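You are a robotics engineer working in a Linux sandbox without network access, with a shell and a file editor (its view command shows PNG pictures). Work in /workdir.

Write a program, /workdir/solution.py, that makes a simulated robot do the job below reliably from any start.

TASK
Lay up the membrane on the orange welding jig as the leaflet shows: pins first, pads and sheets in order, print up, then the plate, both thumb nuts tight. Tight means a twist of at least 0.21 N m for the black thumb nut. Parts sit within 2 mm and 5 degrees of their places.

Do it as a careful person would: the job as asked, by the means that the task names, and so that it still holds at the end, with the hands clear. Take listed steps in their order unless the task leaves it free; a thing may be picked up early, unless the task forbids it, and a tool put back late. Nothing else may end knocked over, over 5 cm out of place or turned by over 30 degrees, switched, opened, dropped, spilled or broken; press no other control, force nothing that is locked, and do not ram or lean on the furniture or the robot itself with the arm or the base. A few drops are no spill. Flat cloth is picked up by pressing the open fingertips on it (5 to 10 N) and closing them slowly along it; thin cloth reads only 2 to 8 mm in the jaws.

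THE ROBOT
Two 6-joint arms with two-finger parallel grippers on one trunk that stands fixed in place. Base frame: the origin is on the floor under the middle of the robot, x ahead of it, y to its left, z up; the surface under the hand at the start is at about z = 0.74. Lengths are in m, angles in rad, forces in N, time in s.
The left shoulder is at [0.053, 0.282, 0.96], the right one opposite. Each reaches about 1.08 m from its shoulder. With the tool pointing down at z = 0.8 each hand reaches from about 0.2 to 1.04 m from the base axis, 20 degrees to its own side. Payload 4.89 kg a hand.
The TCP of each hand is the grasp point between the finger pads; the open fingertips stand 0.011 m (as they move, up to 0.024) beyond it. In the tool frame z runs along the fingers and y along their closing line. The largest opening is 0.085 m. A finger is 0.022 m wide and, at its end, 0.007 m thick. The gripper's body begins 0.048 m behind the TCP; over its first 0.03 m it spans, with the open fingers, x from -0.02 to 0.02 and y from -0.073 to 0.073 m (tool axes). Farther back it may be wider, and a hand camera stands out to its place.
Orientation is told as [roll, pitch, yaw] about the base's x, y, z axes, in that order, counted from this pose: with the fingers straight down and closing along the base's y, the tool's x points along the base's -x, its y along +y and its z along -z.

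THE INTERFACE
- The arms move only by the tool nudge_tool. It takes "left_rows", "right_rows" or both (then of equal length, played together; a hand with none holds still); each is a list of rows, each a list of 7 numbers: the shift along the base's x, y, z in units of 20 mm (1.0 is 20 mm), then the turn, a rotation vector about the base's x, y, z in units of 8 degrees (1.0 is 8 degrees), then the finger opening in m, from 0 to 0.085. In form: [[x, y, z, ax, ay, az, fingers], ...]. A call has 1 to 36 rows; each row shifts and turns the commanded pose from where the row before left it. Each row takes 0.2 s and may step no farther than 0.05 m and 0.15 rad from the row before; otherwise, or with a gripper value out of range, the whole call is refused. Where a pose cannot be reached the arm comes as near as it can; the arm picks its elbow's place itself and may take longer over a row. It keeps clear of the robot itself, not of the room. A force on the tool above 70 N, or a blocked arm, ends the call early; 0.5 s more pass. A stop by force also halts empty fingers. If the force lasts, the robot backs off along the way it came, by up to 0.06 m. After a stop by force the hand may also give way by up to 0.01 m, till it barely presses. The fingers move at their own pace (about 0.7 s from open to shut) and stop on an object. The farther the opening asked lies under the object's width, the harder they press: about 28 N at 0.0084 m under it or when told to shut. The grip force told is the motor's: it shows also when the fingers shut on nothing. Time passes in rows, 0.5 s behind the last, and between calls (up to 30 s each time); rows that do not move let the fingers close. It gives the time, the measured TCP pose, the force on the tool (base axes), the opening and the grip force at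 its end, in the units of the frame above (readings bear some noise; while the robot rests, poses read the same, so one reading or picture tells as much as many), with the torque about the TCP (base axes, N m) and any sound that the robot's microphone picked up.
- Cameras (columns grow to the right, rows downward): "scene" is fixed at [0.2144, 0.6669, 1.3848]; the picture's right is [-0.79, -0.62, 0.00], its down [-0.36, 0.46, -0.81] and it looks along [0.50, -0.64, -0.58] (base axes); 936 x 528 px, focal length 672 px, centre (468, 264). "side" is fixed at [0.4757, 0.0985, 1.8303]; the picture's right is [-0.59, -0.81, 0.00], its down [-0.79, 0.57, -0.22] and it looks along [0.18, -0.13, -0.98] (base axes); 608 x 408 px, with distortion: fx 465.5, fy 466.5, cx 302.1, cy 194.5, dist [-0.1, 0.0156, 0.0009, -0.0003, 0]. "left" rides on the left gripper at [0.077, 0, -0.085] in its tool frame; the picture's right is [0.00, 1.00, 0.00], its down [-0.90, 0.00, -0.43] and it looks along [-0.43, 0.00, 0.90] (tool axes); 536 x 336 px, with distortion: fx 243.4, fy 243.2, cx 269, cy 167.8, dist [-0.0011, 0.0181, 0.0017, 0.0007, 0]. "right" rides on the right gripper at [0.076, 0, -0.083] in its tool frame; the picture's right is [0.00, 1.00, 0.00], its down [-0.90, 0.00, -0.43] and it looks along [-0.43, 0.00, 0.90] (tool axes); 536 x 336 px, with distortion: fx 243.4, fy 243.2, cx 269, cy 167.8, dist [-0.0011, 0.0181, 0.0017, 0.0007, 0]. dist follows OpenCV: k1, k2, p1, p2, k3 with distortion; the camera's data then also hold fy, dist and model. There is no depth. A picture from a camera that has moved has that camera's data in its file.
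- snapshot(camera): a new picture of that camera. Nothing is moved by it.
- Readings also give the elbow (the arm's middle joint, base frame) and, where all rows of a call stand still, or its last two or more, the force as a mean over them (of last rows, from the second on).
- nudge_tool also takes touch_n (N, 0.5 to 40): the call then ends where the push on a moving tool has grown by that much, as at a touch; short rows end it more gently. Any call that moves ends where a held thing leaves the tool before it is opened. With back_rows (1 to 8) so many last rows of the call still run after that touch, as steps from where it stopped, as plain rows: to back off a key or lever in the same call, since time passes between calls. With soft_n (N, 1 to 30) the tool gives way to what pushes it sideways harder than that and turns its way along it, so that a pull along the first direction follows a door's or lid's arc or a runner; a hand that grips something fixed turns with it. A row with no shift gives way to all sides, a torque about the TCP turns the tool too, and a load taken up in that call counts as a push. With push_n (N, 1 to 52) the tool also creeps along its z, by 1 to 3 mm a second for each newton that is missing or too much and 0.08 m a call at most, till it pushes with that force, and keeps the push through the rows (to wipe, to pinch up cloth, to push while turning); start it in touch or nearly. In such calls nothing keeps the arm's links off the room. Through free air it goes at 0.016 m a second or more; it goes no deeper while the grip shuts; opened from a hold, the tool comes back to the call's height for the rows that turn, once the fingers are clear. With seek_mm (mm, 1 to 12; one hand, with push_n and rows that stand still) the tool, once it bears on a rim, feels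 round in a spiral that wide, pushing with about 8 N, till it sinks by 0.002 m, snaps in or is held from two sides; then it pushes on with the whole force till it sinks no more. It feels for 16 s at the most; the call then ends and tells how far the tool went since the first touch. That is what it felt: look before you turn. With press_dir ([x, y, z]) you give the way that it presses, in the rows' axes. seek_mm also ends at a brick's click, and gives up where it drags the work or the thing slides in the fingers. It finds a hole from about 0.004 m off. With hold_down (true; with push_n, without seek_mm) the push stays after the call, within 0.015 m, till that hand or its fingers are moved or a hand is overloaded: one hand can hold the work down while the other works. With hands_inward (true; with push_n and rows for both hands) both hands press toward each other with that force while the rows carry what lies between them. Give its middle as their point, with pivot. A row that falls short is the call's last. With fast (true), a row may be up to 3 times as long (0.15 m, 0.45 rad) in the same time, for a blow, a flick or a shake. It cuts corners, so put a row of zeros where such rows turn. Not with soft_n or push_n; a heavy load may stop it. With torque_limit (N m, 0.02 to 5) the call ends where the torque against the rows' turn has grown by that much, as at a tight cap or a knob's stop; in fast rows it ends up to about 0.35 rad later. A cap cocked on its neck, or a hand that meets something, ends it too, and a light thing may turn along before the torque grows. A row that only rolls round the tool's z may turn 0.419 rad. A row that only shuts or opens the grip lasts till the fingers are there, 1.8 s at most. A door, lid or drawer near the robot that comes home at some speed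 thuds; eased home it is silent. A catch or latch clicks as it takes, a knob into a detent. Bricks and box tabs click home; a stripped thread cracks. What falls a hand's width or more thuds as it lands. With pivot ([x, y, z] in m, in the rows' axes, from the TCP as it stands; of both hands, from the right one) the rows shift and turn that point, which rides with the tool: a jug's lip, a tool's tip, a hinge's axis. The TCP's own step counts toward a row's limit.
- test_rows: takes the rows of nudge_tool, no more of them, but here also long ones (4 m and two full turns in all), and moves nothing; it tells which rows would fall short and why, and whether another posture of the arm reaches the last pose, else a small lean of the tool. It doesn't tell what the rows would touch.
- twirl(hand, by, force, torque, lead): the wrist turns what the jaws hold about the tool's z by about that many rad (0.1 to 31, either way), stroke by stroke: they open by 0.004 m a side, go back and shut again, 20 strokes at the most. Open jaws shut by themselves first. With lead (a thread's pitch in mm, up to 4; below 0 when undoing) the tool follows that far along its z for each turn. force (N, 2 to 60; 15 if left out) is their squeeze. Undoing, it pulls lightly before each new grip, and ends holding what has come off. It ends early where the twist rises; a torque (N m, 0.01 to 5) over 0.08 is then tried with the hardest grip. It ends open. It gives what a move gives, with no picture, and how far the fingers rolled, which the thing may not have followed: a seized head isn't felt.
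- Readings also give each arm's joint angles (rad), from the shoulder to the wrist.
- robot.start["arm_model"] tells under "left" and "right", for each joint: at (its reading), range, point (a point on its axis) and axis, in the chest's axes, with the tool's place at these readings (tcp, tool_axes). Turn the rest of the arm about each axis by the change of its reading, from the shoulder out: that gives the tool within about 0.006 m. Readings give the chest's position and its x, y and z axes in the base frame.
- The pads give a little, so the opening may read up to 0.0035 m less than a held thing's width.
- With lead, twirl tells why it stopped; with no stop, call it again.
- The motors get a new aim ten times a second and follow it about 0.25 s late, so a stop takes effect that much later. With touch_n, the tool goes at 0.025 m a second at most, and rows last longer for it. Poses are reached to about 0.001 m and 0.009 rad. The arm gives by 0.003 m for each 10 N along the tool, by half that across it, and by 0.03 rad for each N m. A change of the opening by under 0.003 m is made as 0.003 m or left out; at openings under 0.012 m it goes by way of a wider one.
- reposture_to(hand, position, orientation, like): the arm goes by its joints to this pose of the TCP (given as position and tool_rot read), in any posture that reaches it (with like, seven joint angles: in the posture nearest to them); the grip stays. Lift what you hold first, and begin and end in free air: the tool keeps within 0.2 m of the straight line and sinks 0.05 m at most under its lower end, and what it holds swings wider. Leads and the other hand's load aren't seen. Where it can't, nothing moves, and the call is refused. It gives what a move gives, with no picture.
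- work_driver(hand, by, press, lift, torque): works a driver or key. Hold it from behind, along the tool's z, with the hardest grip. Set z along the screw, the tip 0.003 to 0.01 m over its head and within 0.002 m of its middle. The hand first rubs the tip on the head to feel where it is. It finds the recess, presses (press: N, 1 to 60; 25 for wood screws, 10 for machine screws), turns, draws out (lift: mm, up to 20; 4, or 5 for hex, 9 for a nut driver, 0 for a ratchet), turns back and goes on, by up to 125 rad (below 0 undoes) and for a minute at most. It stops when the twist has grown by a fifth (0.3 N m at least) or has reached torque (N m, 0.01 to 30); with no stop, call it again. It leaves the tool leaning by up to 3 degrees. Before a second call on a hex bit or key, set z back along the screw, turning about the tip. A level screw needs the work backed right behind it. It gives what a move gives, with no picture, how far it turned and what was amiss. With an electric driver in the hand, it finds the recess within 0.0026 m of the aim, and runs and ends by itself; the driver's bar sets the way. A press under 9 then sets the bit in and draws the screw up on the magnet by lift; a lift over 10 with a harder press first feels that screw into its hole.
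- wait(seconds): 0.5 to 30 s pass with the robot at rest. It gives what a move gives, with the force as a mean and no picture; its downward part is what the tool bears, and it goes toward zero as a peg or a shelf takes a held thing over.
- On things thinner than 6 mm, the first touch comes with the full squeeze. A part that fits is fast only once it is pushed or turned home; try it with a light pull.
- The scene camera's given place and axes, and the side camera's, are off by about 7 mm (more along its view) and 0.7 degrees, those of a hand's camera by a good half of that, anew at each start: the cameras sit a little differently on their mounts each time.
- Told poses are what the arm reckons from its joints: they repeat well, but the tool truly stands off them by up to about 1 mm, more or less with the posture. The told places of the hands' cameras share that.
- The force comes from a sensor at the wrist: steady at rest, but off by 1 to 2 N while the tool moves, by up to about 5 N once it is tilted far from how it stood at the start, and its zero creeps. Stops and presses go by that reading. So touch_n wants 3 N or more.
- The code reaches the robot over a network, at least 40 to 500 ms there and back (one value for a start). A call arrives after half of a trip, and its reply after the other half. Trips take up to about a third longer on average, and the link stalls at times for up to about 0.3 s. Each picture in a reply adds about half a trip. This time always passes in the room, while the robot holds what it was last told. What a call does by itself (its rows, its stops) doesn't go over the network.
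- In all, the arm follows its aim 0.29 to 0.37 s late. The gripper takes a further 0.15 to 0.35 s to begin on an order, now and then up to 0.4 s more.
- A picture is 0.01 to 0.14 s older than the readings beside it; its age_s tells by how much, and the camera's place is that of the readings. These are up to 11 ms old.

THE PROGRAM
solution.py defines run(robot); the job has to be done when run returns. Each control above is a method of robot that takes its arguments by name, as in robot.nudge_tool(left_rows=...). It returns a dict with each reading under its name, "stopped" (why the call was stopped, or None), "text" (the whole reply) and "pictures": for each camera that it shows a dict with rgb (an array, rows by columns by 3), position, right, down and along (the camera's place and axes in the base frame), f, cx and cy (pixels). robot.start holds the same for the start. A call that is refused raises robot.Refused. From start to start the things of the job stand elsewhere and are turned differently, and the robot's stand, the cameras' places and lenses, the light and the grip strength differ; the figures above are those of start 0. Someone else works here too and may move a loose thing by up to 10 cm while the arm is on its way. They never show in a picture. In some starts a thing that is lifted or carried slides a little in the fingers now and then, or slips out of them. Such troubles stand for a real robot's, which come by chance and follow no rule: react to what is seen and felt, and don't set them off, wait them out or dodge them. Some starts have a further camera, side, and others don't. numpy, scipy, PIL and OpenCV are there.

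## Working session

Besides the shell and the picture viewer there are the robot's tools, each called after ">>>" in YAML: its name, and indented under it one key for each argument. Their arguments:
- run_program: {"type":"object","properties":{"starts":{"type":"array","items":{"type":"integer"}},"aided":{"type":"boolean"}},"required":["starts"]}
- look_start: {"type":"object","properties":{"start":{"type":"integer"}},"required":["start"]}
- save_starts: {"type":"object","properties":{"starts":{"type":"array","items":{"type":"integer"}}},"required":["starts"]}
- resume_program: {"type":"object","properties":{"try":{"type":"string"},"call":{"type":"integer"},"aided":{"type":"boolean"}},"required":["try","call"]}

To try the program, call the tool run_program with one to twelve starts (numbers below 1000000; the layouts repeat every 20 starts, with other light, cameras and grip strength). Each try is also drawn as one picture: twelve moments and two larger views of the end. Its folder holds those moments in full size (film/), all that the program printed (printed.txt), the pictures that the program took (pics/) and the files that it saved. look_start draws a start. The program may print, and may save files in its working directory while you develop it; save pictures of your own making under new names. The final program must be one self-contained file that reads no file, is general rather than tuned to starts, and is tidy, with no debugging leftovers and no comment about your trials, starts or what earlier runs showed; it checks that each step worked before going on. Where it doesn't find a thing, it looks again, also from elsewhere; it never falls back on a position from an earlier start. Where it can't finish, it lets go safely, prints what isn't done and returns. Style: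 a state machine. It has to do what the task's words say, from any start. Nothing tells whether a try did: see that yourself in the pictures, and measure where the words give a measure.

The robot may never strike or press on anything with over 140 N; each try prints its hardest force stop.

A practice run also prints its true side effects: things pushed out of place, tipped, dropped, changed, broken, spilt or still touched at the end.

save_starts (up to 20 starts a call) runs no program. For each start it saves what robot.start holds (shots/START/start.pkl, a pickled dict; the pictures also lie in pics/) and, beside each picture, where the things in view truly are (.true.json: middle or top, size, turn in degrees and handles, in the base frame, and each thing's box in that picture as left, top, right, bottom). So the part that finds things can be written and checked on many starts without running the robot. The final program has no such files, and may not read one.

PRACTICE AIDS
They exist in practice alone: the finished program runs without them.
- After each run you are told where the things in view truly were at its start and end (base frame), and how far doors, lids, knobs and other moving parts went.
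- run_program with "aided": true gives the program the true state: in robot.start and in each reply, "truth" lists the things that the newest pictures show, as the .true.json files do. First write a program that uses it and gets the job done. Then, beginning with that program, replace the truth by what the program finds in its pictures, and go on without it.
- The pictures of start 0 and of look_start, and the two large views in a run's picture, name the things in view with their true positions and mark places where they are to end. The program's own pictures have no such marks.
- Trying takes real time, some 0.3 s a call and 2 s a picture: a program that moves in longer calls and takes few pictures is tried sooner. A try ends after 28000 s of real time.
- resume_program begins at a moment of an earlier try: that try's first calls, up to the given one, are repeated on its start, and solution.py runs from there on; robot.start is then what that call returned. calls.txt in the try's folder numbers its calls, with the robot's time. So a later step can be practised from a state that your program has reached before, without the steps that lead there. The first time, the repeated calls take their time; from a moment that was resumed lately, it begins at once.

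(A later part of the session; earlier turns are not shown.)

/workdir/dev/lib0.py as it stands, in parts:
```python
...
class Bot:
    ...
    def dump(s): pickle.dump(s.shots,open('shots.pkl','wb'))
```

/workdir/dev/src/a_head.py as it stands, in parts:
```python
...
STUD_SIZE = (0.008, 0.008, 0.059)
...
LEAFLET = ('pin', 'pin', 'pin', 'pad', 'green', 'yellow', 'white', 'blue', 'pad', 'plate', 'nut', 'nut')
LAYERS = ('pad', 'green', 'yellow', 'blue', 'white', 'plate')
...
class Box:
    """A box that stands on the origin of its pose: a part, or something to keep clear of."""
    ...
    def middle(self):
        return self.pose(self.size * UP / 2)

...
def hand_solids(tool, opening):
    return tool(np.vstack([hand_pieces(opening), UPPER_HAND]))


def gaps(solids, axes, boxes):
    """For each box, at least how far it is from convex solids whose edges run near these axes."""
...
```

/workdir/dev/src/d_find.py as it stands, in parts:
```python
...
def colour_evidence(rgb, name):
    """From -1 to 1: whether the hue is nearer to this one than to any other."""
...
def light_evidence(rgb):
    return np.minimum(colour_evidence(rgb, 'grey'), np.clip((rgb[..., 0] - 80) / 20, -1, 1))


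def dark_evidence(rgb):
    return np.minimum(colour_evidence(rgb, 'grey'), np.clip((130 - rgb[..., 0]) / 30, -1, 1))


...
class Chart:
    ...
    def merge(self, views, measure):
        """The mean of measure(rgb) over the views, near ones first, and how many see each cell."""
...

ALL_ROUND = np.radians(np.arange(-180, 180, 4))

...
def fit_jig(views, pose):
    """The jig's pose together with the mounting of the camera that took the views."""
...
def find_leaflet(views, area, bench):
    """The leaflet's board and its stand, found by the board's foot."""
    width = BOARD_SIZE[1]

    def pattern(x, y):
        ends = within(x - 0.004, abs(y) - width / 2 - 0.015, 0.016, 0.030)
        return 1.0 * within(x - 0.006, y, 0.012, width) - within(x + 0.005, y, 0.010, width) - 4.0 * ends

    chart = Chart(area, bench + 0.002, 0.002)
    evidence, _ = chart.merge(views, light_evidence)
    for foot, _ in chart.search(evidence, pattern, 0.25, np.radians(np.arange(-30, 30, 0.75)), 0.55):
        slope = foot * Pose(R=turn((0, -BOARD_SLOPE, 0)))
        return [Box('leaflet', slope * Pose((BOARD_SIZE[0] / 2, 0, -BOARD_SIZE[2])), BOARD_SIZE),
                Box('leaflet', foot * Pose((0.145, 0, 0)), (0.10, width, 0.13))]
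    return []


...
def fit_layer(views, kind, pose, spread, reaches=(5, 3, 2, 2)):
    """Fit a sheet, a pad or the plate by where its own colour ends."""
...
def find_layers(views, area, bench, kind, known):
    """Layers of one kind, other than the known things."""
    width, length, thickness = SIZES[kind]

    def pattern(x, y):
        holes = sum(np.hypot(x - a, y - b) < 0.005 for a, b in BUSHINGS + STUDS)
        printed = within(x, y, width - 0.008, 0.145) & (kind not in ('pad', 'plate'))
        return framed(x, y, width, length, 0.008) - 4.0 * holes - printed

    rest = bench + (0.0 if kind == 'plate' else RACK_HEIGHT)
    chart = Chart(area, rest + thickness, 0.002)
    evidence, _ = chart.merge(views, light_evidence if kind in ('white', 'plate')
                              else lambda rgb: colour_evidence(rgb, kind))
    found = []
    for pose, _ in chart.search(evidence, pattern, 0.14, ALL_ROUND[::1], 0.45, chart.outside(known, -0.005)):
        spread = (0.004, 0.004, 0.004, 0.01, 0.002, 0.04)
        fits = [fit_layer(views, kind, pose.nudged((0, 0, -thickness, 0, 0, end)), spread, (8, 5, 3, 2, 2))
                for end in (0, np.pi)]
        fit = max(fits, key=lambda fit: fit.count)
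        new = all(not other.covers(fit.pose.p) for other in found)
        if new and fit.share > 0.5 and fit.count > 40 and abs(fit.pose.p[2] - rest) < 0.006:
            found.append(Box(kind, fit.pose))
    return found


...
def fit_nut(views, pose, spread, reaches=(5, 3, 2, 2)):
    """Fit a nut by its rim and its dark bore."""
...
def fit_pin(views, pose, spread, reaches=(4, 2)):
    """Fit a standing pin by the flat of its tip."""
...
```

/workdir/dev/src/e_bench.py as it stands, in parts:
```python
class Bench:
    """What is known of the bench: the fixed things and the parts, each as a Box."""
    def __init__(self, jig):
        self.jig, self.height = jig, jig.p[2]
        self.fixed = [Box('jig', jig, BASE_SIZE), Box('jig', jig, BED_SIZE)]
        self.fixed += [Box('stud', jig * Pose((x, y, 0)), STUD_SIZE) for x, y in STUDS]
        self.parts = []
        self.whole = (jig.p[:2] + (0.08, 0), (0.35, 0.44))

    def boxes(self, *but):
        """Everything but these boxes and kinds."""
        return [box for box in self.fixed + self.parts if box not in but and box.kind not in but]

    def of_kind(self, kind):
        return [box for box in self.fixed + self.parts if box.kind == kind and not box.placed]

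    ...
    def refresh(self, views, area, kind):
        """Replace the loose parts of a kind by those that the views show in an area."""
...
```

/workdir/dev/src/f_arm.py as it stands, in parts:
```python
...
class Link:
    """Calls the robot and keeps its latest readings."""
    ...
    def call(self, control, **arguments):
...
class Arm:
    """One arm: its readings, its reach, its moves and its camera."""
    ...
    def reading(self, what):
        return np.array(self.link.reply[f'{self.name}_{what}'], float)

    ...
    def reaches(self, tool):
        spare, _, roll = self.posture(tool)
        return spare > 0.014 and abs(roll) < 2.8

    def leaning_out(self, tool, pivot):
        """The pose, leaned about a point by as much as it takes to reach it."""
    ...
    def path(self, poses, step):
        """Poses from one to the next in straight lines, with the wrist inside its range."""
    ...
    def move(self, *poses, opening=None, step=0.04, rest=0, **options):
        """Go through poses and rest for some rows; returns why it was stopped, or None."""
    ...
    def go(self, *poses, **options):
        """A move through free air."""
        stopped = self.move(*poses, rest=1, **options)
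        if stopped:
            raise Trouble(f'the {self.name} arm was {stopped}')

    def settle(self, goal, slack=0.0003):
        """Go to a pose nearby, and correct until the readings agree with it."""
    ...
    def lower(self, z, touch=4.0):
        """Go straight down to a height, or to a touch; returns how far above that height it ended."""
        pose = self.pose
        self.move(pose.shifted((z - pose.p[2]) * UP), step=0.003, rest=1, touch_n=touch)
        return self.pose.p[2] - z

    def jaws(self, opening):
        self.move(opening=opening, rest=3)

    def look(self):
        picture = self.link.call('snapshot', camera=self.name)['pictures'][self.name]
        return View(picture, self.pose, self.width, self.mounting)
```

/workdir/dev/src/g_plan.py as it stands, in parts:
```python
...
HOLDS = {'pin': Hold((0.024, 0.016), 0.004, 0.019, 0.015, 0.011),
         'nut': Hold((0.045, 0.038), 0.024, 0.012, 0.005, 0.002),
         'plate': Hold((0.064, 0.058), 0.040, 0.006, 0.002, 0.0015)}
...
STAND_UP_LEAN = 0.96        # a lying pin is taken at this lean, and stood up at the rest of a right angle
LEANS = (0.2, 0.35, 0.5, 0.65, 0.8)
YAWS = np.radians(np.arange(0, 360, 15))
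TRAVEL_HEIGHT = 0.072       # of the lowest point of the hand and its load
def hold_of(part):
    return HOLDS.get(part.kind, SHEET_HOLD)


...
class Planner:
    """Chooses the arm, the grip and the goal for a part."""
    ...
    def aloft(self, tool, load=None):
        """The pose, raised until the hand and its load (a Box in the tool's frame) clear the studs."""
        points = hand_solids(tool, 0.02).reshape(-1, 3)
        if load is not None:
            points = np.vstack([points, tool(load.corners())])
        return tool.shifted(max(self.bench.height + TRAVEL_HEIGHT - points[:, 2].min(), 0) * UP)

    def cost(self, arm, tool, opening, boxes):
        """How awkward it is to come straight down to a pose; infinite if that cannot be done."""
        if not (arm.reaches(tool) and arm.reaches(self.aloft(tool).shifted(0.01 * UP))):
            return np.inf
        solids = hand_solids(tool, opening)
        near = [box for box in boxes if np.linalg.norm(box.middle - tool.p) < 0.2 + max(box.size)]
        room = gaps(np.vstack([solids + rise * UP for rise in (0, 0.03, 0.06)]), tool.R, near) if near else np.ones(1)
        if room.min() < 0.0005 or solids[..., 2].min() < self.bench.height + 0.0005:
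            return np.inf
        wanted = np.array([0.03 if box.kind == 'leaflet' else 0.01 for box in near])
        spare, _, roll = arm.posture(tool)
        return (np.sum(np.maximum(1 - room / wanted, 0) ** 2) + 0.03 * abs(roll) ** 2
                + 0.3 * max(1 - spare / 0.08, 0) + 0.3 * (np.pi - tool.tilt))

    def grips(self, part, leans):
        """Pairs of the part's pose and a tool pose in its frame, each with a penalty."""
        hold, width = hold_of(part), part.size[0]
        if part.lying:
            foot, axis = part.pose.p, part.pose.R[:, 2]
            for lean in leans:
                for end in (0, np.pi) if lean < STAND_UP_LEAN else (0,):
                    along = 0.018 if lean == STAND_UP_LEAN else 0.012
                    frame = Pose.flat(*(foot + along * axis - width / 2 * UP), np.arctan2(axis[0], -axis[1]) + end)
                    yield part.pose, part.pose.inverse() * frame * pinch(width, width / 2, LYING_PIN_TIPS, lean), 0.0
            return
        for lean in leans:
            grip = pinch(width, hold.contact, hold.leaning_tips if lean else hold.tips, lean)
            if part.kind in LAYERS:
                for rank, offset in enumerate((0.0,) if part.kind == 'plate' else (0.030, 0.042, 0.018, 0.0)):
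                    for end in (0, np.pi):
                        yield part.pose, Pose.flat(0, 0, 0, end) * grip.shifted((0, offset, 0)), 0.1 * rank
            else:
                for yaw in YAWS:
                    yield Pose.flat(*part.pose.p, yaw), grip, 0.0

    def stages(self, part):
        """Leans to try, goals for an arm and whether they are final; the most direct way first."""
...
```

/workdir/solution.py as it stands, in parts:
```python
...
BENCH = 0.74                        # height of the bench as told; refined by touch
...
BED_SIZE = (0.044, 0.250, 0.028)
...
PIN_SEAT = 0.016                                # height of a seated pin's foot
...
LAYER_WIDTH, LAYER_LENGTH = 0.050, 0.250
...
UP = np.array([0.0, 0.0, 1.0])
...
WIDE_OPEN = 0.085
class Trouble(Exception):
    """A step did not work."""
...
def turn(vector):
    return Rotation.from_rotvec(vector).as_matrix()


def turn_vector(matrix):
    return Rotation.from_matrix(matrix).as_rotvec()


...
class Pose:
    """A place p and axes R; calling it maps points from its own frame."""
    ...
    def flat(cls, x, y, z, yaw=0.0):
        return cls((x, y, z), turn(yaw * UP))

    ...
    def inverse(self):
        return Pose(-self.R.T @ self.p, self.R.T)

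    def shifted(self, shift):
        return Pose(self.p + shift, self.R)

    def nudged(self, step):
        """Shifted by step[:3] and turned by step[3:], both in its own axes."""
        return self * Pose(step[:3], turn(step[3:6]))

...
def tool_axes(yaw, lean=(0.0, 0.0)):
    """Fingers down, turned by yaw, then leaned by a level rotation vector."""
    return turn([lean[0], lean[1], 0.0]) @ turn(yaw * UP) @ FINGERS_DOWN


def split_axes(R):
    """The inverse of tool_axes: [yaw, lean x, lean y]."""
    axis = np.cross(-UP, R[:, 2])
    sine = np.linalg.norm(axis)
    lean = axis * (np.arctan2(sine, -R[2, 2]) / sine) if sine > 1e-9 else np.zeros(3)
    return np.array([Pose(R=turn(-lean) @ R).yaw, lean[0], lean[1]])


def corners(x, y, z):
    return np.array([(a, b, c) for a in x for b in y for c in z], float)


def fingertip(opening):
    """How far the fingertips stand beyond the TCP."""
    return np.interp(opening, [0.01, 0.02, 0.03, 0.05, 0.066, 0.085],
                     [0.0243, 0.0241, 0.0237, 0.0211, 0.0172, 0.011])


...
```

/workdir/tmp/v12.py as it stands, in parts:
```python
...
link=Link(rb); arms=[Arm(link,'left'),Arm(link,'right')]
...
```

```bash
cd /workdir; python3 - <<'E'
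p='/workdir/dev/src/d_find.py'
s=open(p).read()
s=s.replace('''def dark_evidence''','''def layer_evidence(rgb, kind):
    if kind in ('white', 'plate'):
        return light_evidence(rgb)
    if kind == 'green':     # in glare its hue comes close to the mat's
        return np.maximum(colour_evidence(rgb, kind), np.clip((rgb[..., 1] - rgb[..., 0] - 65) / 15, -1, 1))
    return colour_evidence(rgb, kind)


def dark_evidence''')
s=s.replace('''chart.merge(views, light_evidence if kind in ('white', 'plate')
                              else lambda rgb: colour_evidence(rgb, kind))''','''chart.merge(views, lambda rgb: layer_evidence(rgb, kind))''').replace("ALL_ROUND[::1]","ALL_ROUND")
s=s.replace('''"""The leaflet's board and its stand, found by the board's foot."""''','''"""The leaflet's board, found by its foot, with its stand and the wall behind it."""''')
s=s.replace('''(0.10, width, 0.13))]''','''(0.10, width, 0.13)),
                Box('wall', Pose(foot.p + (0.26, 0, 0)), (0.10, 2.0, 1.0))]''')
open(p,'w').write(s)
p='/workdir/dev/src/f_arm.py'
s=open(p).read()
s=s.replace("spare > 0.014 and abs(roll) < 2.8","spare > 0.013 and abs(roll) < 2.9")
open(p,'w').write(s)
p='/workdir/dev/src/g_plan.py'
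s=open(p).read()
s=s.replace("LEANS = (0.2, 0.35, 0.5, 0.65, 0.8)","LEANS = (0.2, 0.35, 0.5, 0.65, 0.8, 0.9)").replace("np.arange(0, 360, 15)","np.arange(0, 360, 10)")
s=s.replace('''            if part.kind in LAYERS:
                for rank, offset in enumerate((0.0,) if part.kind == 'plate' else (0.030, 0.042, 0.018, 0.0)):
                    for end in (0, np.pi):
                        yield part.pose, Pose.flat(0, 0, 0, end) * grip.shifted((0, offset, 0)), 0.1 * rank
''','''            if part.kind == 'plate':
                for end in (0, np.pi):
                    for cant in (0.0, -0.04, 0.04, -0.07, 0.07) if lean else (0.0,):
                        canted = Pose((0, 0, abs(cant) * width / 2), turn((0, cant, 0))) * grip
                        yield part.pose, Pose.flat(0, 0, 0, end) * canted, 8 * abs(cant)
            elif part.kind in LAYERS:
                for end in (0, np.pi):
                    for rank, offset in enumerate((0.030, 0.042, 0.018, 0.0)):
                        yield part.pose, Pose.flat(0, 0, 0, end) * grip.shifted((0, offset, 0)), 0.1 * rank
''')
s=s.replace("0.03 if box.kind == 'leaflet' else 0.01","0.03 if box.kind in ('leaflet', 'wall') else 0.01")
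open(p,'w').write(s)
p='/workdir/dev/src/e_bench.py'
s=open(p).read()
s=s.replace("(jig.p[:2] + (0.08, 0), (0.35, 0.44))","(jig.p[:2] + (0.075, 0), (0.345, 0.44))")
open(p,'w').write(s)
E
cat > dev/src/h_job.py <<'E'


# ---------------------------------------------------------------- the job

# Where a hand looks from, for the left hand: its place relative to the jig and its yaw or pitch.
CALIBRATION_LOOKS = (((0, 0, 0.135), 0.0), ((0, -0.07, 0.125), np.pi / 2), ((0, 0, 0.16), -0.8),
                     ((0, 0.07, 0.125), -np.pi / 2), ((0, 0.10, 0.095), -np.pi / 2))
SURVEY_LOOKS = (((-0.15, 0.09, 0.20), 0.0), ((0.0, 0.09, 0.20), 0.0), ((0.14, 0.09, 0.19), 0.0),
                ((0.22, 0.30, 0.20), -0.3), ((0.14, 0.30, 0.19), 0.0), ((0.0, 0.30, 0.20), 0.0),
                ((-0.15, 0.30, 0.20), 0.0))
SURVEY_SHIFTS = ((0, 0, 0), (0.03, -0.07, -0.02), (-0.06, 0.05, -0.02))
THREAD_PITCH_MM, TIGHT_TORQUE = 1.25, 0.30
MOST_TROUBLES = 8           # in one step of the leaflet


class Job:
    """The state machine. Each state is a method that returns the next state, or None at the end."""

    def __init__(self, robot):
        self.link = Link(robot)
        self.arms = [Arm(self.link, 'left'), Arm(self.link, 'right')]
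        self.bench = self.planner = self.plan = None
        self.step = 0               # how many steps of the leaflet are done
        self.troubles = 0
        self.surveys = 0
        self.holding = False

    def run(self):
        state = self.find_jig
        while state:
            try:
                state = state()
            except Trouble as trouble:
                print(f'{state.__name__}: {trouble}')
                self.troubles += 1
                state = self.recover if self.troubles <= MOST_TROUBLES else self.give_up
                if self.troubles > MOST_TROUBLES + 1:
                    state = None
        if self.step < len(LEAFLET):
            print('Not done:', ', '.join(LEAFLET[self.step:]))

    # ------------------------------------------------------------ getting about

    def load(self, arm):
        """What the arm holds, as a Box in its tool's frame."""
        if self.holding and arm is self.plan.arm:
            return Box(self.plan.part.kind, self.plan.grip.inverse())
        return None

    def travel(self, arm, goal, opening=None):
        """Rise over the things on the bench, go round the leaflet if need be, and end at goal."""
        ends = [self.planner.aloft(pose, self.load(arm)) for pose in (arm.pose, goal)]
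        tall = self.bench.of_kind('leaflet') + self.bench.of_kind('wall')

        def room(pose):
            return gaps(hand_solids(pose, WIDE_OPEN), pose.R, tall).min() if tall else 1.0

        wanted = min(0.02, *(room(pose) - 0.002 for pose in ends))
        for back in (0.0, 0.08, 0.16, 0.24):
            way = [ends[0], *(pose.shifted((-back, 0, 0)) for pose in ends), ends[1]]
            if all(room(pose) > wanted for pose in arm.path(way, 0.02)):
                break
        else:
            raise Trouble('there is no way past the leaflet')
        if opening is not None and ends[0].p[2] > arm.pose.p[2] + 0.002:
            arm.go(ends[0])
        arm.go(*way, goal, opening=opening, step=0.025 if self.holding else 0.045)

    def park(self, arm):
        goal = Pose((0.46, 0.44 * arm.side + self.bench.jig.p[1] / 2, self.bench.height + 0.24), tool_axes(0))
        if np.linalg.norm(arm.pose.p - goal.p) > 0.02:
            self.travel(arm, goal)

    def use(self, arm):
        """Make room for this arm."""
        for other in self.arms:
            if other is not arm:
                self.park(other)

    def look_from(self, arm, pose, at=None):
        self.travel(arm, arm.leaning_out(pose, pose.p if at is None else at), WIDE_OPEN)
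        return arm.look()

    # ------------------------------------------------------------ states: getting to know the bench

    def find_jig(self):
        views = []
        for x, y, z, pitch in ((0.56, 0.22, 0.28, 0.0), (0.60, 0.18, 0.34, -0.3), (0.50, 0.30, 0.34, -0.15)):
            for arm in self.arms:
                arm.go(Pose((x, y * arm.side, BENCH + z), tool_axes(0, (0, pitch))), opening=WIDE_OPEN)
                views.append(arm.look())
            jig = find_jig(views, ((0.65, 0), (0.4, 0.5)), BENCH)
            if jig:
                self.bench = Bench(jig)
                self.planner = Planner(self.bench, self.arms)
                return self.calibrate
        raise Trouble('the jig is not in sight')

    def calibrate(self):
        """Each arm feels the height of the jig's bed, and fits the jig and its camera's mounting."""
        rough = self.bench.jig
        for arm in self.arms:
            self.use(arm)
            arm.mounting = np.zeros(6)
            views = [self.look_from(arm, Pose(rough.p + np.multiply(place, (1, arm.side, 1)), tool_axes(yaw * arm.side)))
                     for place, yaw in CALIBRATION_LOOKS]
            touch = Pose(rough((0, 0, BED_SIZE[2] + fingertip(0.015))), tool_axes(-np.pi / 2 * arm.side))
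            self.travel(arm, touch.shifted(0.045 * UP), 0.015)
            arm.go(touch.shifted(0.015 * UP))
            higher = arm.lower(touch.p[2] - 0.015, 3.5) - 0.015
            fit = fit_jig(views, rough.shifted(higher * UP))
            if abs(higher) > 0.013 or fit.share < 0.7:
                raise Trouble(f'the {arm.name} arm cannot make out the jig')
            arm.jig, arm.mounting = fit.pose, fit.mounting
        left, right = (arm.jig for arm in self.arms)
        self.bench = Bench(Pose((left.p + right.p) / 2, left.R))
        self.planner = Planner(self.bench, self.arms)
        return self.survey

    def survey(self):
        """Both hands look over the whole bench, each time from other places."""
        origin = self.bench.jig.p
        shift = SURVEY_SHIFTS[self.surveys % len(SURVEY_SHIFTS)]
        self.surveys += 1
        views = []
        for arm in sorted(self.arms, key=lambda arm: abs(arm.pose.p[1] - origin[1])):
            self.use(arm)
            views += [self.look_from(arm, Pose(origin + np.add(place, shift) * (1, arm.side, 1), tool_axes(0, (0, pitch))))
                      for place, pitch in SURVEY_LOOKS]
        self.bench.survey(views)
        return self.choose

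    # ------------------------------------------------------------ states: one step of the leaflet

    def choose(self):
        """Take the handiest of the parts that the next step calls for."""
        if self.step == len(LEAFLET):
            return self.finish
        kind = LEAFLET[self.step]
        parts = self.bench.of_kind(kind)
        plans = [plan for plan in map(self.planner.plan, parts) if plan]
        if not plans:
            self.plan = None
            raise Trouble(f'no {kind} is within reach' if parts else f'no {kind} is in sight')
        self.plan = min(plans, key=lambda plan: plan.cost)
        return self.inspect

    def inspect(self):
        """Look at the part and its neighbours from close by, and plan the grip on what is seen."""
        arm, part = self.plan.arm, self.plan.part
        self.use(arm)
        tool = self.plan.start * self.plan.grip
        over = tool.shifted(-0.075 * tool.R[:, 2])
        views = []
        for shift in ((-0.05, 0.03), (-0.01, -0.04), (0, 0)):
            pose = arm.leaning_out(over.nudged((*shift, 0, 0, 0, 0)), part.middle)
            pose = self.planner.aloft(pose)
            if not any(shift) or self.planner.cost(arm, pose, WIDE_OPEN, self.bench.boxes()) < np.inf:
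                views.append(self.look_from(arm, pose, part.middle))
        area = (part.middle[:2], (0.13, 0.13))
        if part.kind in LAYERS:
            self.bench.refresh(views, (area[0], (0.25, 0.25)), part.kind)
        for kind in ('nut', 'pin'):
            if kind in LEAFLET[self.step:]:
                self.bench.refresh(views, area, kind)
        for seen in self.bench.of_kind(part.kind):
            if seen is not part and np.linalg.norm(seen.middle - part.middle) < 0.012:
                self.plan = self.planner.plan(seen, [arm])
                return self.pick if self.plan else self.choose
        if part in self.bench.parts:
            self.bench.parts.remove(part)
        self.plan = None
        raise Trouble(f'the {part.kind} is not where it was')

    def pick(self):
        plan = self.plan
        arm, part, hold = plan.arm, plan.part, hold_of(plan.part)
        tool = plan.start * plan.grip
        above = tool.shifted((part.corners()[:, 2].max() + 0.006 - hand_solids(tool, part.size[0])[..., 2].min()) * UP)
        self.travel(arm, self.planner.aloft(above), plan.opening)
        arm.go(above)
        arm.settle(above, 0.0005)
        if arm.lower(tool.p[2], 5.0) > 0.0015:
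            raise Trouble(f'the fingers met something on their way to the {part.kind}')
        arm.settle(tool, 0.0005)
        arm.jaws(hold.squeeze)
        self.holding = True
        self.check_hold()
        arm.go(self.planner.aloft(arm.pose, self.load(arm)), step=0.012)
        self.check_hold()
        if not plan.final:
            return self.set_down
        return {'pin': self.insert_pin, 'nut': self.start_nut}.get(part.kind, self.lay_layer)

    def grips_part(self):
        arm, part = self.plan.arm, self.plan.part
        return abs(arm.width - part.size[0]) < 0.004 and arm.reading('gripper_force') > 3

    def check_hold(self):
        if not self.grips_part():
            raise Trouble(f'the {self.plan.part.kind} is not in the jaws')

    def let_go(self, pose):
        """Open the jaws and rise; the part is then reckoned to be at this pose."""
        arm, part = self.plan.arm, self.plan.part
        arm.jaws(hold_of(part).openings[-1])
        self.holding = False
        part.pose = pose
        arm.go(self.planner.aloft(arm.pose), step=0.015)

    def set_down(self):
        """Put the part on the bench, where it can be taken with the fingers straight down."""
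        plan = self.plan
        tool = plan.goal * plan.grip
        self.travel(plan.arm, self.planner.aloft(tool, self.load(plan.arm)))
        plan.arm.go(tool.shifted(0.015 * UP))
        plan.arm.settle(tool.shifted(0.015 * UP), 0.001)
        plan.arm.lower(tool.p[2] - 0.002, 3.5)
        self.let_go(plan.goal)
        return self.choose

    def align(self, height):
        """Hold the part over its place with its underside at this height, going by what the camera sees."""
        plan = self.plan
        arm, kind = plan.arm, plan.part.kind
        goal = plan.goal.shifted((arm.jig.p[2] + height - plan.goal.p[2]) * UP)
        self.travel(arm, self.planner.aloft(goal * plan.grip, self.load(arm)))
        for _ in range(4):
            self.check_hold()
            plan.grip = self.grip_in_view()
            seen = arm.pose * plan.grip.inverse()
            if np.abs(Box(kind, seen).corners() - Box(kind, goal).corners()).max() < 0.0005:
                return
            arm.settle(goal * plan.grip)

    def grip_in_view(self):
        """The tool's pose in the frame of the part that it holds."""
        plan = self.plan
        view, kind = plan.arm.look(), plan.part.kind
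        pose = view.tool * plan.grip.inverse()
        if kind in LAYERS:
            fit = fit_layer([view], kind, pose, (0.001, 0.004, 0.003, 0.03, 0.02, 0.01), (12, 8, 4, 2, 2))
        elif kind == 'nut':
            fit = fit_nut([view], pose, (0.0005, 0.002, 0.0003, 0, 0, 0))
        else:
            fit = fit_pin([view], pose, (0.0003, 0.002, 0, 0, 0, 0))
        self.seen = fit
        return fit.pose.inverse() * view.tool if fit.share > 0.5 else plan.grip

    def lower_part(self, height, touch):
        """Lower the part's underside to a height on the jig; returns how far above that it stopped."""
        arm = self.plan.arm
        underside = (arm.pose * self.plan.grip.inverse()).p[2]
        return arm.lower(arm.pose.p[2] + arm.jig.p[2] + height - underside, touch)

    def feel_in(self):
        """Feel round for the hole; returns how far the part sank."""
        arm = self.plan.arm
        before = arm.pose.p[2]
        arm.move(rest=3, push_n=10, seek_mm=4)
        return before - arm.pose.p[2]

    def insert_pin(self):
        self.align(BED_SIZE[2] + 0.004)
        short = self.lower_part(PIN_SEAT - 0.002, 6.0) - 0.002
        if short > 0.004:
            short -= self.feel_in()
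        if short > 0.004:
            raise Trouble('the pin does not go into its bushing')
        self.let_go(self.plan.goal)
        return self.check_pin

    def check_pin(self):
        arm, goal = self.plan.arm, self.plan.goal
        over = Pose(goal.p + 0.09 * UP, arm.pose.R)
        views = [self.look_from(arm, over.nudged((x, 0, 0, 0, 0, 0)), goal.p) for x in (0, -0.05)]
        fit = self.seen = fit_pin(views, goal, (0.0005, 0.0005, 0.003, 0, 0, 0))
        if fit.share < 0.4 or np.linalg.norm(fit.pose.p - goal.p) > 0.003:
            raise Trouble('the pin is not seen in its bushing')
        return self.next_step

    def lay_layer(self):
        plan = self.plan
        seat = plan.goal.p[2] - plan.arm.jig.p[2]
        for _ in range(3):
            self.align(STUD_SIZE[2] + 0.004)
            tips = (plan.grip((0, 0, fingertip(LAYER_WIDTH))))[2]
            end = seat + max(0.0015 - tips, -0.001)
            if end + self.lower_part(end, 6.0) < STUD_SIZE[2] - 0.006:
                self.let_go(plan.goal)
                return self.check_layer
        raise Trouble(f'the {plan.part.kind} does not go over the studs')

    def check_layer(self):
        """See that the layer lies flat on the stack, and press it down where it does not."""
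        arm, part, goal = self.plan.arm, self.plan.part, self.plan.goal
        for _ in range(4):
            axes = (goal * self.plan.grip).R
            view = self.look_from(arm, Pose(goal.p + 0.09 * UP, axes).nudged((0.035, 0, 0, 0, 0, 0)), goal.p)
            fit = self.seen = fit_layer([view], part.kind, goal, (0.0006, 0.0006, 0.004, 0.04, 0.02, 0.004), (12, 8, 4, 2, 2))
            if fit.share < 0.5:
                raise Trouble(f'the {part.kind} is not seen on the stack')
            ends = fit.pose([(0, -0.1, 0), (0, 0.1, 0)])[:, 2] - goal.p[2]
            if ends.max() < 0.002:
                return self.next_step
            press = Pose(goal((0, 0.055 if ends[1] > ends[0] else -0.055, part.size[2] + fingertip(0.015))), axes)
            self.travel(arm, press.shifted(0.04 * UP), 0.015)
            arm.lower(press.p[2] - 0.002, 8.0)
        raise Trouble(f'the {part.kind} does not lie flat')

    def start_nut(self):
        self.align(STUD_SIZE[2] + 0.004)
        short = self.lower_part(STUD_SIZE[2] - 0.009, 4.0)
        if short > 0.007:
            short -= self.feel_in()
        if short > 0.007:
            raise Trouble('the nut does not go onto its stud')
        return self.tighten

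    def tighten(self):
        arm = self.plan.arm
        self.holding = False
        for _ in range(6):
            reply = self.link.call('twirl', hand=arm.name, by=31, lead=THREAD_PITCH_MM, torque=TIGHT_TORQUE)
            if 'rose to the torque' in reply['text']:
                break
        else:
            raise Trouble('the nut does not get tight')
        self.let_go(self.plan.goal)
        return self.check_nut

    def check_nut(self):
        arm, goal = self.plan.arm, self.plan.goal
        over = Pose(goal.p + 0.08 * UP, (goal * self.plan.grip).R)
        views = [self.look_from(arm, over.nudged((x, 0, 0, 0, 0, 0)), goal.p) for x in (0, -0.05)]
        fit = self.seen = fit_nut(views, goal, (0.0005, 0.0005, 0.003, 0, 0, 0))
        if fit.share < 0.4 or np.linalg.norm(fit.pose.p - goal.p) > 0.002:
            raise Trouble('the nut is not seen down on the plate')
        return self.next_step

    def next_step(self):
        self.plan.part.placed = True
        print(f'Step {self.step + 1} is done: {self.plan.part.kind}')
        self.step += 1
        self.troubles = 0
        return self.choose

    # ------------------------------------------------------------ states: trouble and the end

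    def recover(self):
        """Free the hand, and find out anew where things are."""
        if not all(arm.jig for arm in self.arms):
            return self.calibrate if self.bench else self.find_jig
        plan, holding = self.plan, self.holding
        if holding and self.grips_part():
            goals = [plan.start] + self.planner.stages(plan.part)[-1][1](plan.arm) * (plan.part.kind in HOLDS)
            plan.goal = plan.start
            return self.set_down
        if holding:
            self.let_go(plan.part.pose)
        return self.survey

    def give_up(self):
        if self.holding:
            self.set_down()
        return self.finish

    def finish(self):
        if self.bench:
            for arm in self.arms:
                self.park(arm)
        return None


def run(robot):
    Job(robot).run()
E
cat > dev/debug.py <<'E'


# ======== dev only
import pickle, time as _time
_LOG=open('log.txt','w'); _SH=[]; _ST={'state':'','truth':[]}
np.set_printoptions(precision=4,suppress=True,linewidth=200)
def _log(*a): print(*a,file=_LOG); _LOG.flush()
_call=Link.call
def _dcall(self,control,**k):
    r=_call(self,control,**k)
    if r.get('truth'): _ST['truth']=r['truth']
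    if control!='snapshot':
        h='left' if 'left_rows' in k or k.get('hand')=='left' else 'right'
        extra=[l for l in r['text'].split('\n') if not l.startswith(('left_','right_','chest','time_s','truth'))]
        opts={a:b for a,b in k.items() if not a.endswith('rows')}
        if opts or extra or _VERBOSE: _log(f"   {r['time_s']:.0f} {h[0]} {control} n={len(k.get(h+'_rows',[]))} {opts} p={r[h+'_position']} rot={r[h+'_tool_rot']} F={r[h+'_wrist_force']} T={r[h+'_wrist_torque']} w={r[h+'_gripper_width']} {r[h+'_gripper_force']} {' | '.join(extra)[:330]}")
    else: _ST['pic']=r['pictures'][k['camera']]
    return r
Link.call=_dcall
_VERBOSE=True
_look=Arm.look
def _dlook(self):
    v=_look(self); p=dict(_ST['pic']); p['rgb']=cv2.imencode('.png',p['rgb'])[1]
    _SH.append(dict(pic=p,tag=_ST['state'],hand=self.name,tool=(v.tool.p,v.tool.R),w=v.opening,truth=self.link.reply.get('truth') or [],t=self.link.reply['time_s'],mount=self.mounting.copy(),step=_ST['job'].step))
    _log(f"   look #{len(_SH)-1}")
    return v
Arm.look=_dlook
def _near(kind,p):
    T=[t for t in _ST['truth'] if kind in t['name'] and (kind=='pin')==('register' in t['name'])]
    if not T: return ''
    t=min(T,key=lambda t:np.linalg.norm(p-t['centre'])); return f"truth {t['centre']} yaw {t['yaw']} tilt {t['tilt']} err {((p-t['centre'])*1000).round(1)}"
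def _desc(p):
    t=p.start*p.grip; g=p.goal*p.grip
    return f"{p.part.kind} {p.part.middle} {'lying '+str(p.part.pose.R[:,2].round(2)) if p.part.lying else ''} {p.arm.name} c{p.cost:.1f} o{p.opening} ang{np.degrees(split_axes(t.R)).round()} -> {'seat' if p.final else 'spot'} {p.goal.p} ang{np.degrees(split_axes(g.R)).round()} {_near(p.part.kind,p.part.middle)}"
def _wrap(name):
    f=getattr(Job,name)
    def g(self,*a):
        if name not in ('grip_in_view',): _ST['state']=name; _log(f"== {self.link.reply['time_s']:.0f} step {self.step} {name}")
        else: before=self.plan.grip
        _ST['job']=self; self.seen=None
        try: r=f(self,*a)
        except Trouble as e:
            _log('!! TROUBLE',e); raise
        finally:
            s=self.seen
            if s is not None and name.startswith('check'):
                d=self.plan.goal.inverse()*s.pose; _log(f"   seen share {s.share:.2f} n {s.count} d {(d.p*1000).round(1)} rot {np.degrees(turn_vector(d.R)).round(2)} {_near(self.plan.part.kind,Box(self.plan.part.kind,s.pose).middle)}")
        if name=='grip_in_view':
            d=before*self.plan.arm.pose.inverse()*s.pose
            _log(f"   inhand share {s.share:.2f} n {s.count} d {(d.p*1000).round(1)} rot {np.degrees(turn_vector(d.R)).round(2)} {_near(self.plan.part.kind,Box(self.plan.part.kind,s.pose).middle)}")
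        if name in('choose','inspect') and self.plan and self.step<12: _log('   plan',_desc(self.plan))
        if name=='calibrate': _log('   cal',[(a.jig.p,round(np.degrees(a.jig.yaw),2),(a.mounting*1000).round(1)) for a in self.arms])
        if name=='survey': _log('   parts',[(p.kind,*p.middle.round(3).tolist()) for p in self.bench.parts if not p.placed])
        return r
    g.__name__=name; setattr(Job,name,g)
for _n in _STATES: _wrap(_n)
_print=print
def print(*a,**k):
    if k or not str(a[0]).startswith('Step'): _print(*a,**k)
def run(robot):
    job=Job(robot)
    try: job.run()
    finally:
        pickle.dump(dict(shots=_SH,jigs={a.name:(a.jig.p,a.jig.R) for a in job.arms if a.jig}),open('data.pkl','wb'))
        _print('steps',job.step,'t',round(job.link.reply['time_s']),'cpu',round(_time.process_time()))
E
cat > dev/build.sh <<'E'
#!/bin/bash
# dev/build.sh [final]  -> solution.py
cd /workdir
cat dev/src/[a-h]_*.py > solution.py
if [ "$1" != final ]; then
python3 - >> solution.py <<'P'
import re
s=open('/workdir/dev/src/h_job.py').read()
skip={'__init__','run','load','travel','park','use','look_from','grips_part','check_hold','let_go','align','lower_part','feel_in'}
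skip|=set(open('/workdir/dev/skip.txt').read().split())
print('\n_STATES=',[n for n in re.findall(r'^    def (\w+)\(self',s,re.M) if n not in skip])
P
cat dev/debug.py >> solution.py
[ -n "$2" ] && cat $2 >> solution.py
fi
python3 -m pyflakes solution.py 2>/dev/null || python3 -m py_compile solution.py
E
chmod +x dev/build.sh; touch dev/skip.txt; sed -i 's/fingertip(LAYER_WIDTH)/fingertip(plan.part.size[0])/' dev/src/h_job.py; dev/build.sh; tmp/py tmp/v12.py "[23,24,25,26]"
```

```text
23 missing {} [] 16.9
    pin   [ 0.11  -0.001  0.018] [ 0.  -1.   0.1] r c10.7 o0.024 yaw160 lean0.35->[-0.16  0.08  0.  ] yaw30 lean0.35
    plate   [0.171 0.011 0.005] [-0.6 -1.7  0.6] NONE
   t 1.4
24 missing {} [] 15.7
    plate   [0.182 0.02  0.005] [-0.2  0.   1. ] l c11.2 o0.064 yaw87 lean0.64->[-0.13  0.04  0.  ] yaw89 lean0.65
    nut   [ 0.137 -0.152  0.009] [-0.3  0.9  0. ] r c10.4 o0.045 yaw-110 lean0.35->[-0.13 -0.04  0.  ] yaw30 lean0.35
   t 1.1
25 missing {} [] 15.5
    plate   [ 0.167 -0.013  0.004] [ 0.2  0.4 -0.2] l c11.1 o0.064 yaw96 lean0.35->[-0.16  0.08  0.  ] yaw90 lean0.35
    nut   [0.376 0.157 0.009] [-1.1  0.9  0.1] l c11.0 o0.045 yaw150 lean0.90->[-0.13  0.    0.  ] yaw-70 lean0.90
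   t 1.1
26 missing {} [] 15.6
    pin   [0.198 0.131 0.015] [ 0.1 -0.2  1. ] l c10.6 o0.024 yaw110 lean0.65->[-0.13  0.08  0.  ] yaw10 lean0.65
    pin   [0.11  0.    0.019] [0.1 0.1 0.8] r c10.5 o0.024 yaw-110 lean0.35->[-0.13  0.08  0.  ] yaw30 lean0.35
    plate   [ 0.174 -0.044  0.005] [0.2 0.3 0.9] r c11.2 o0.064 yaw-96 lean0.50->[-0.13 -0.04  0.  ] yaw-90 lean0.50
    nut   [0.207 0.173 0.009] [-0.2 -0.4 -0.1] l c10.6 o0.045 yaw140 lean0.50->[-0.13  0.08  0.  ] yaw-30 lean0.50
   t 1.3
```

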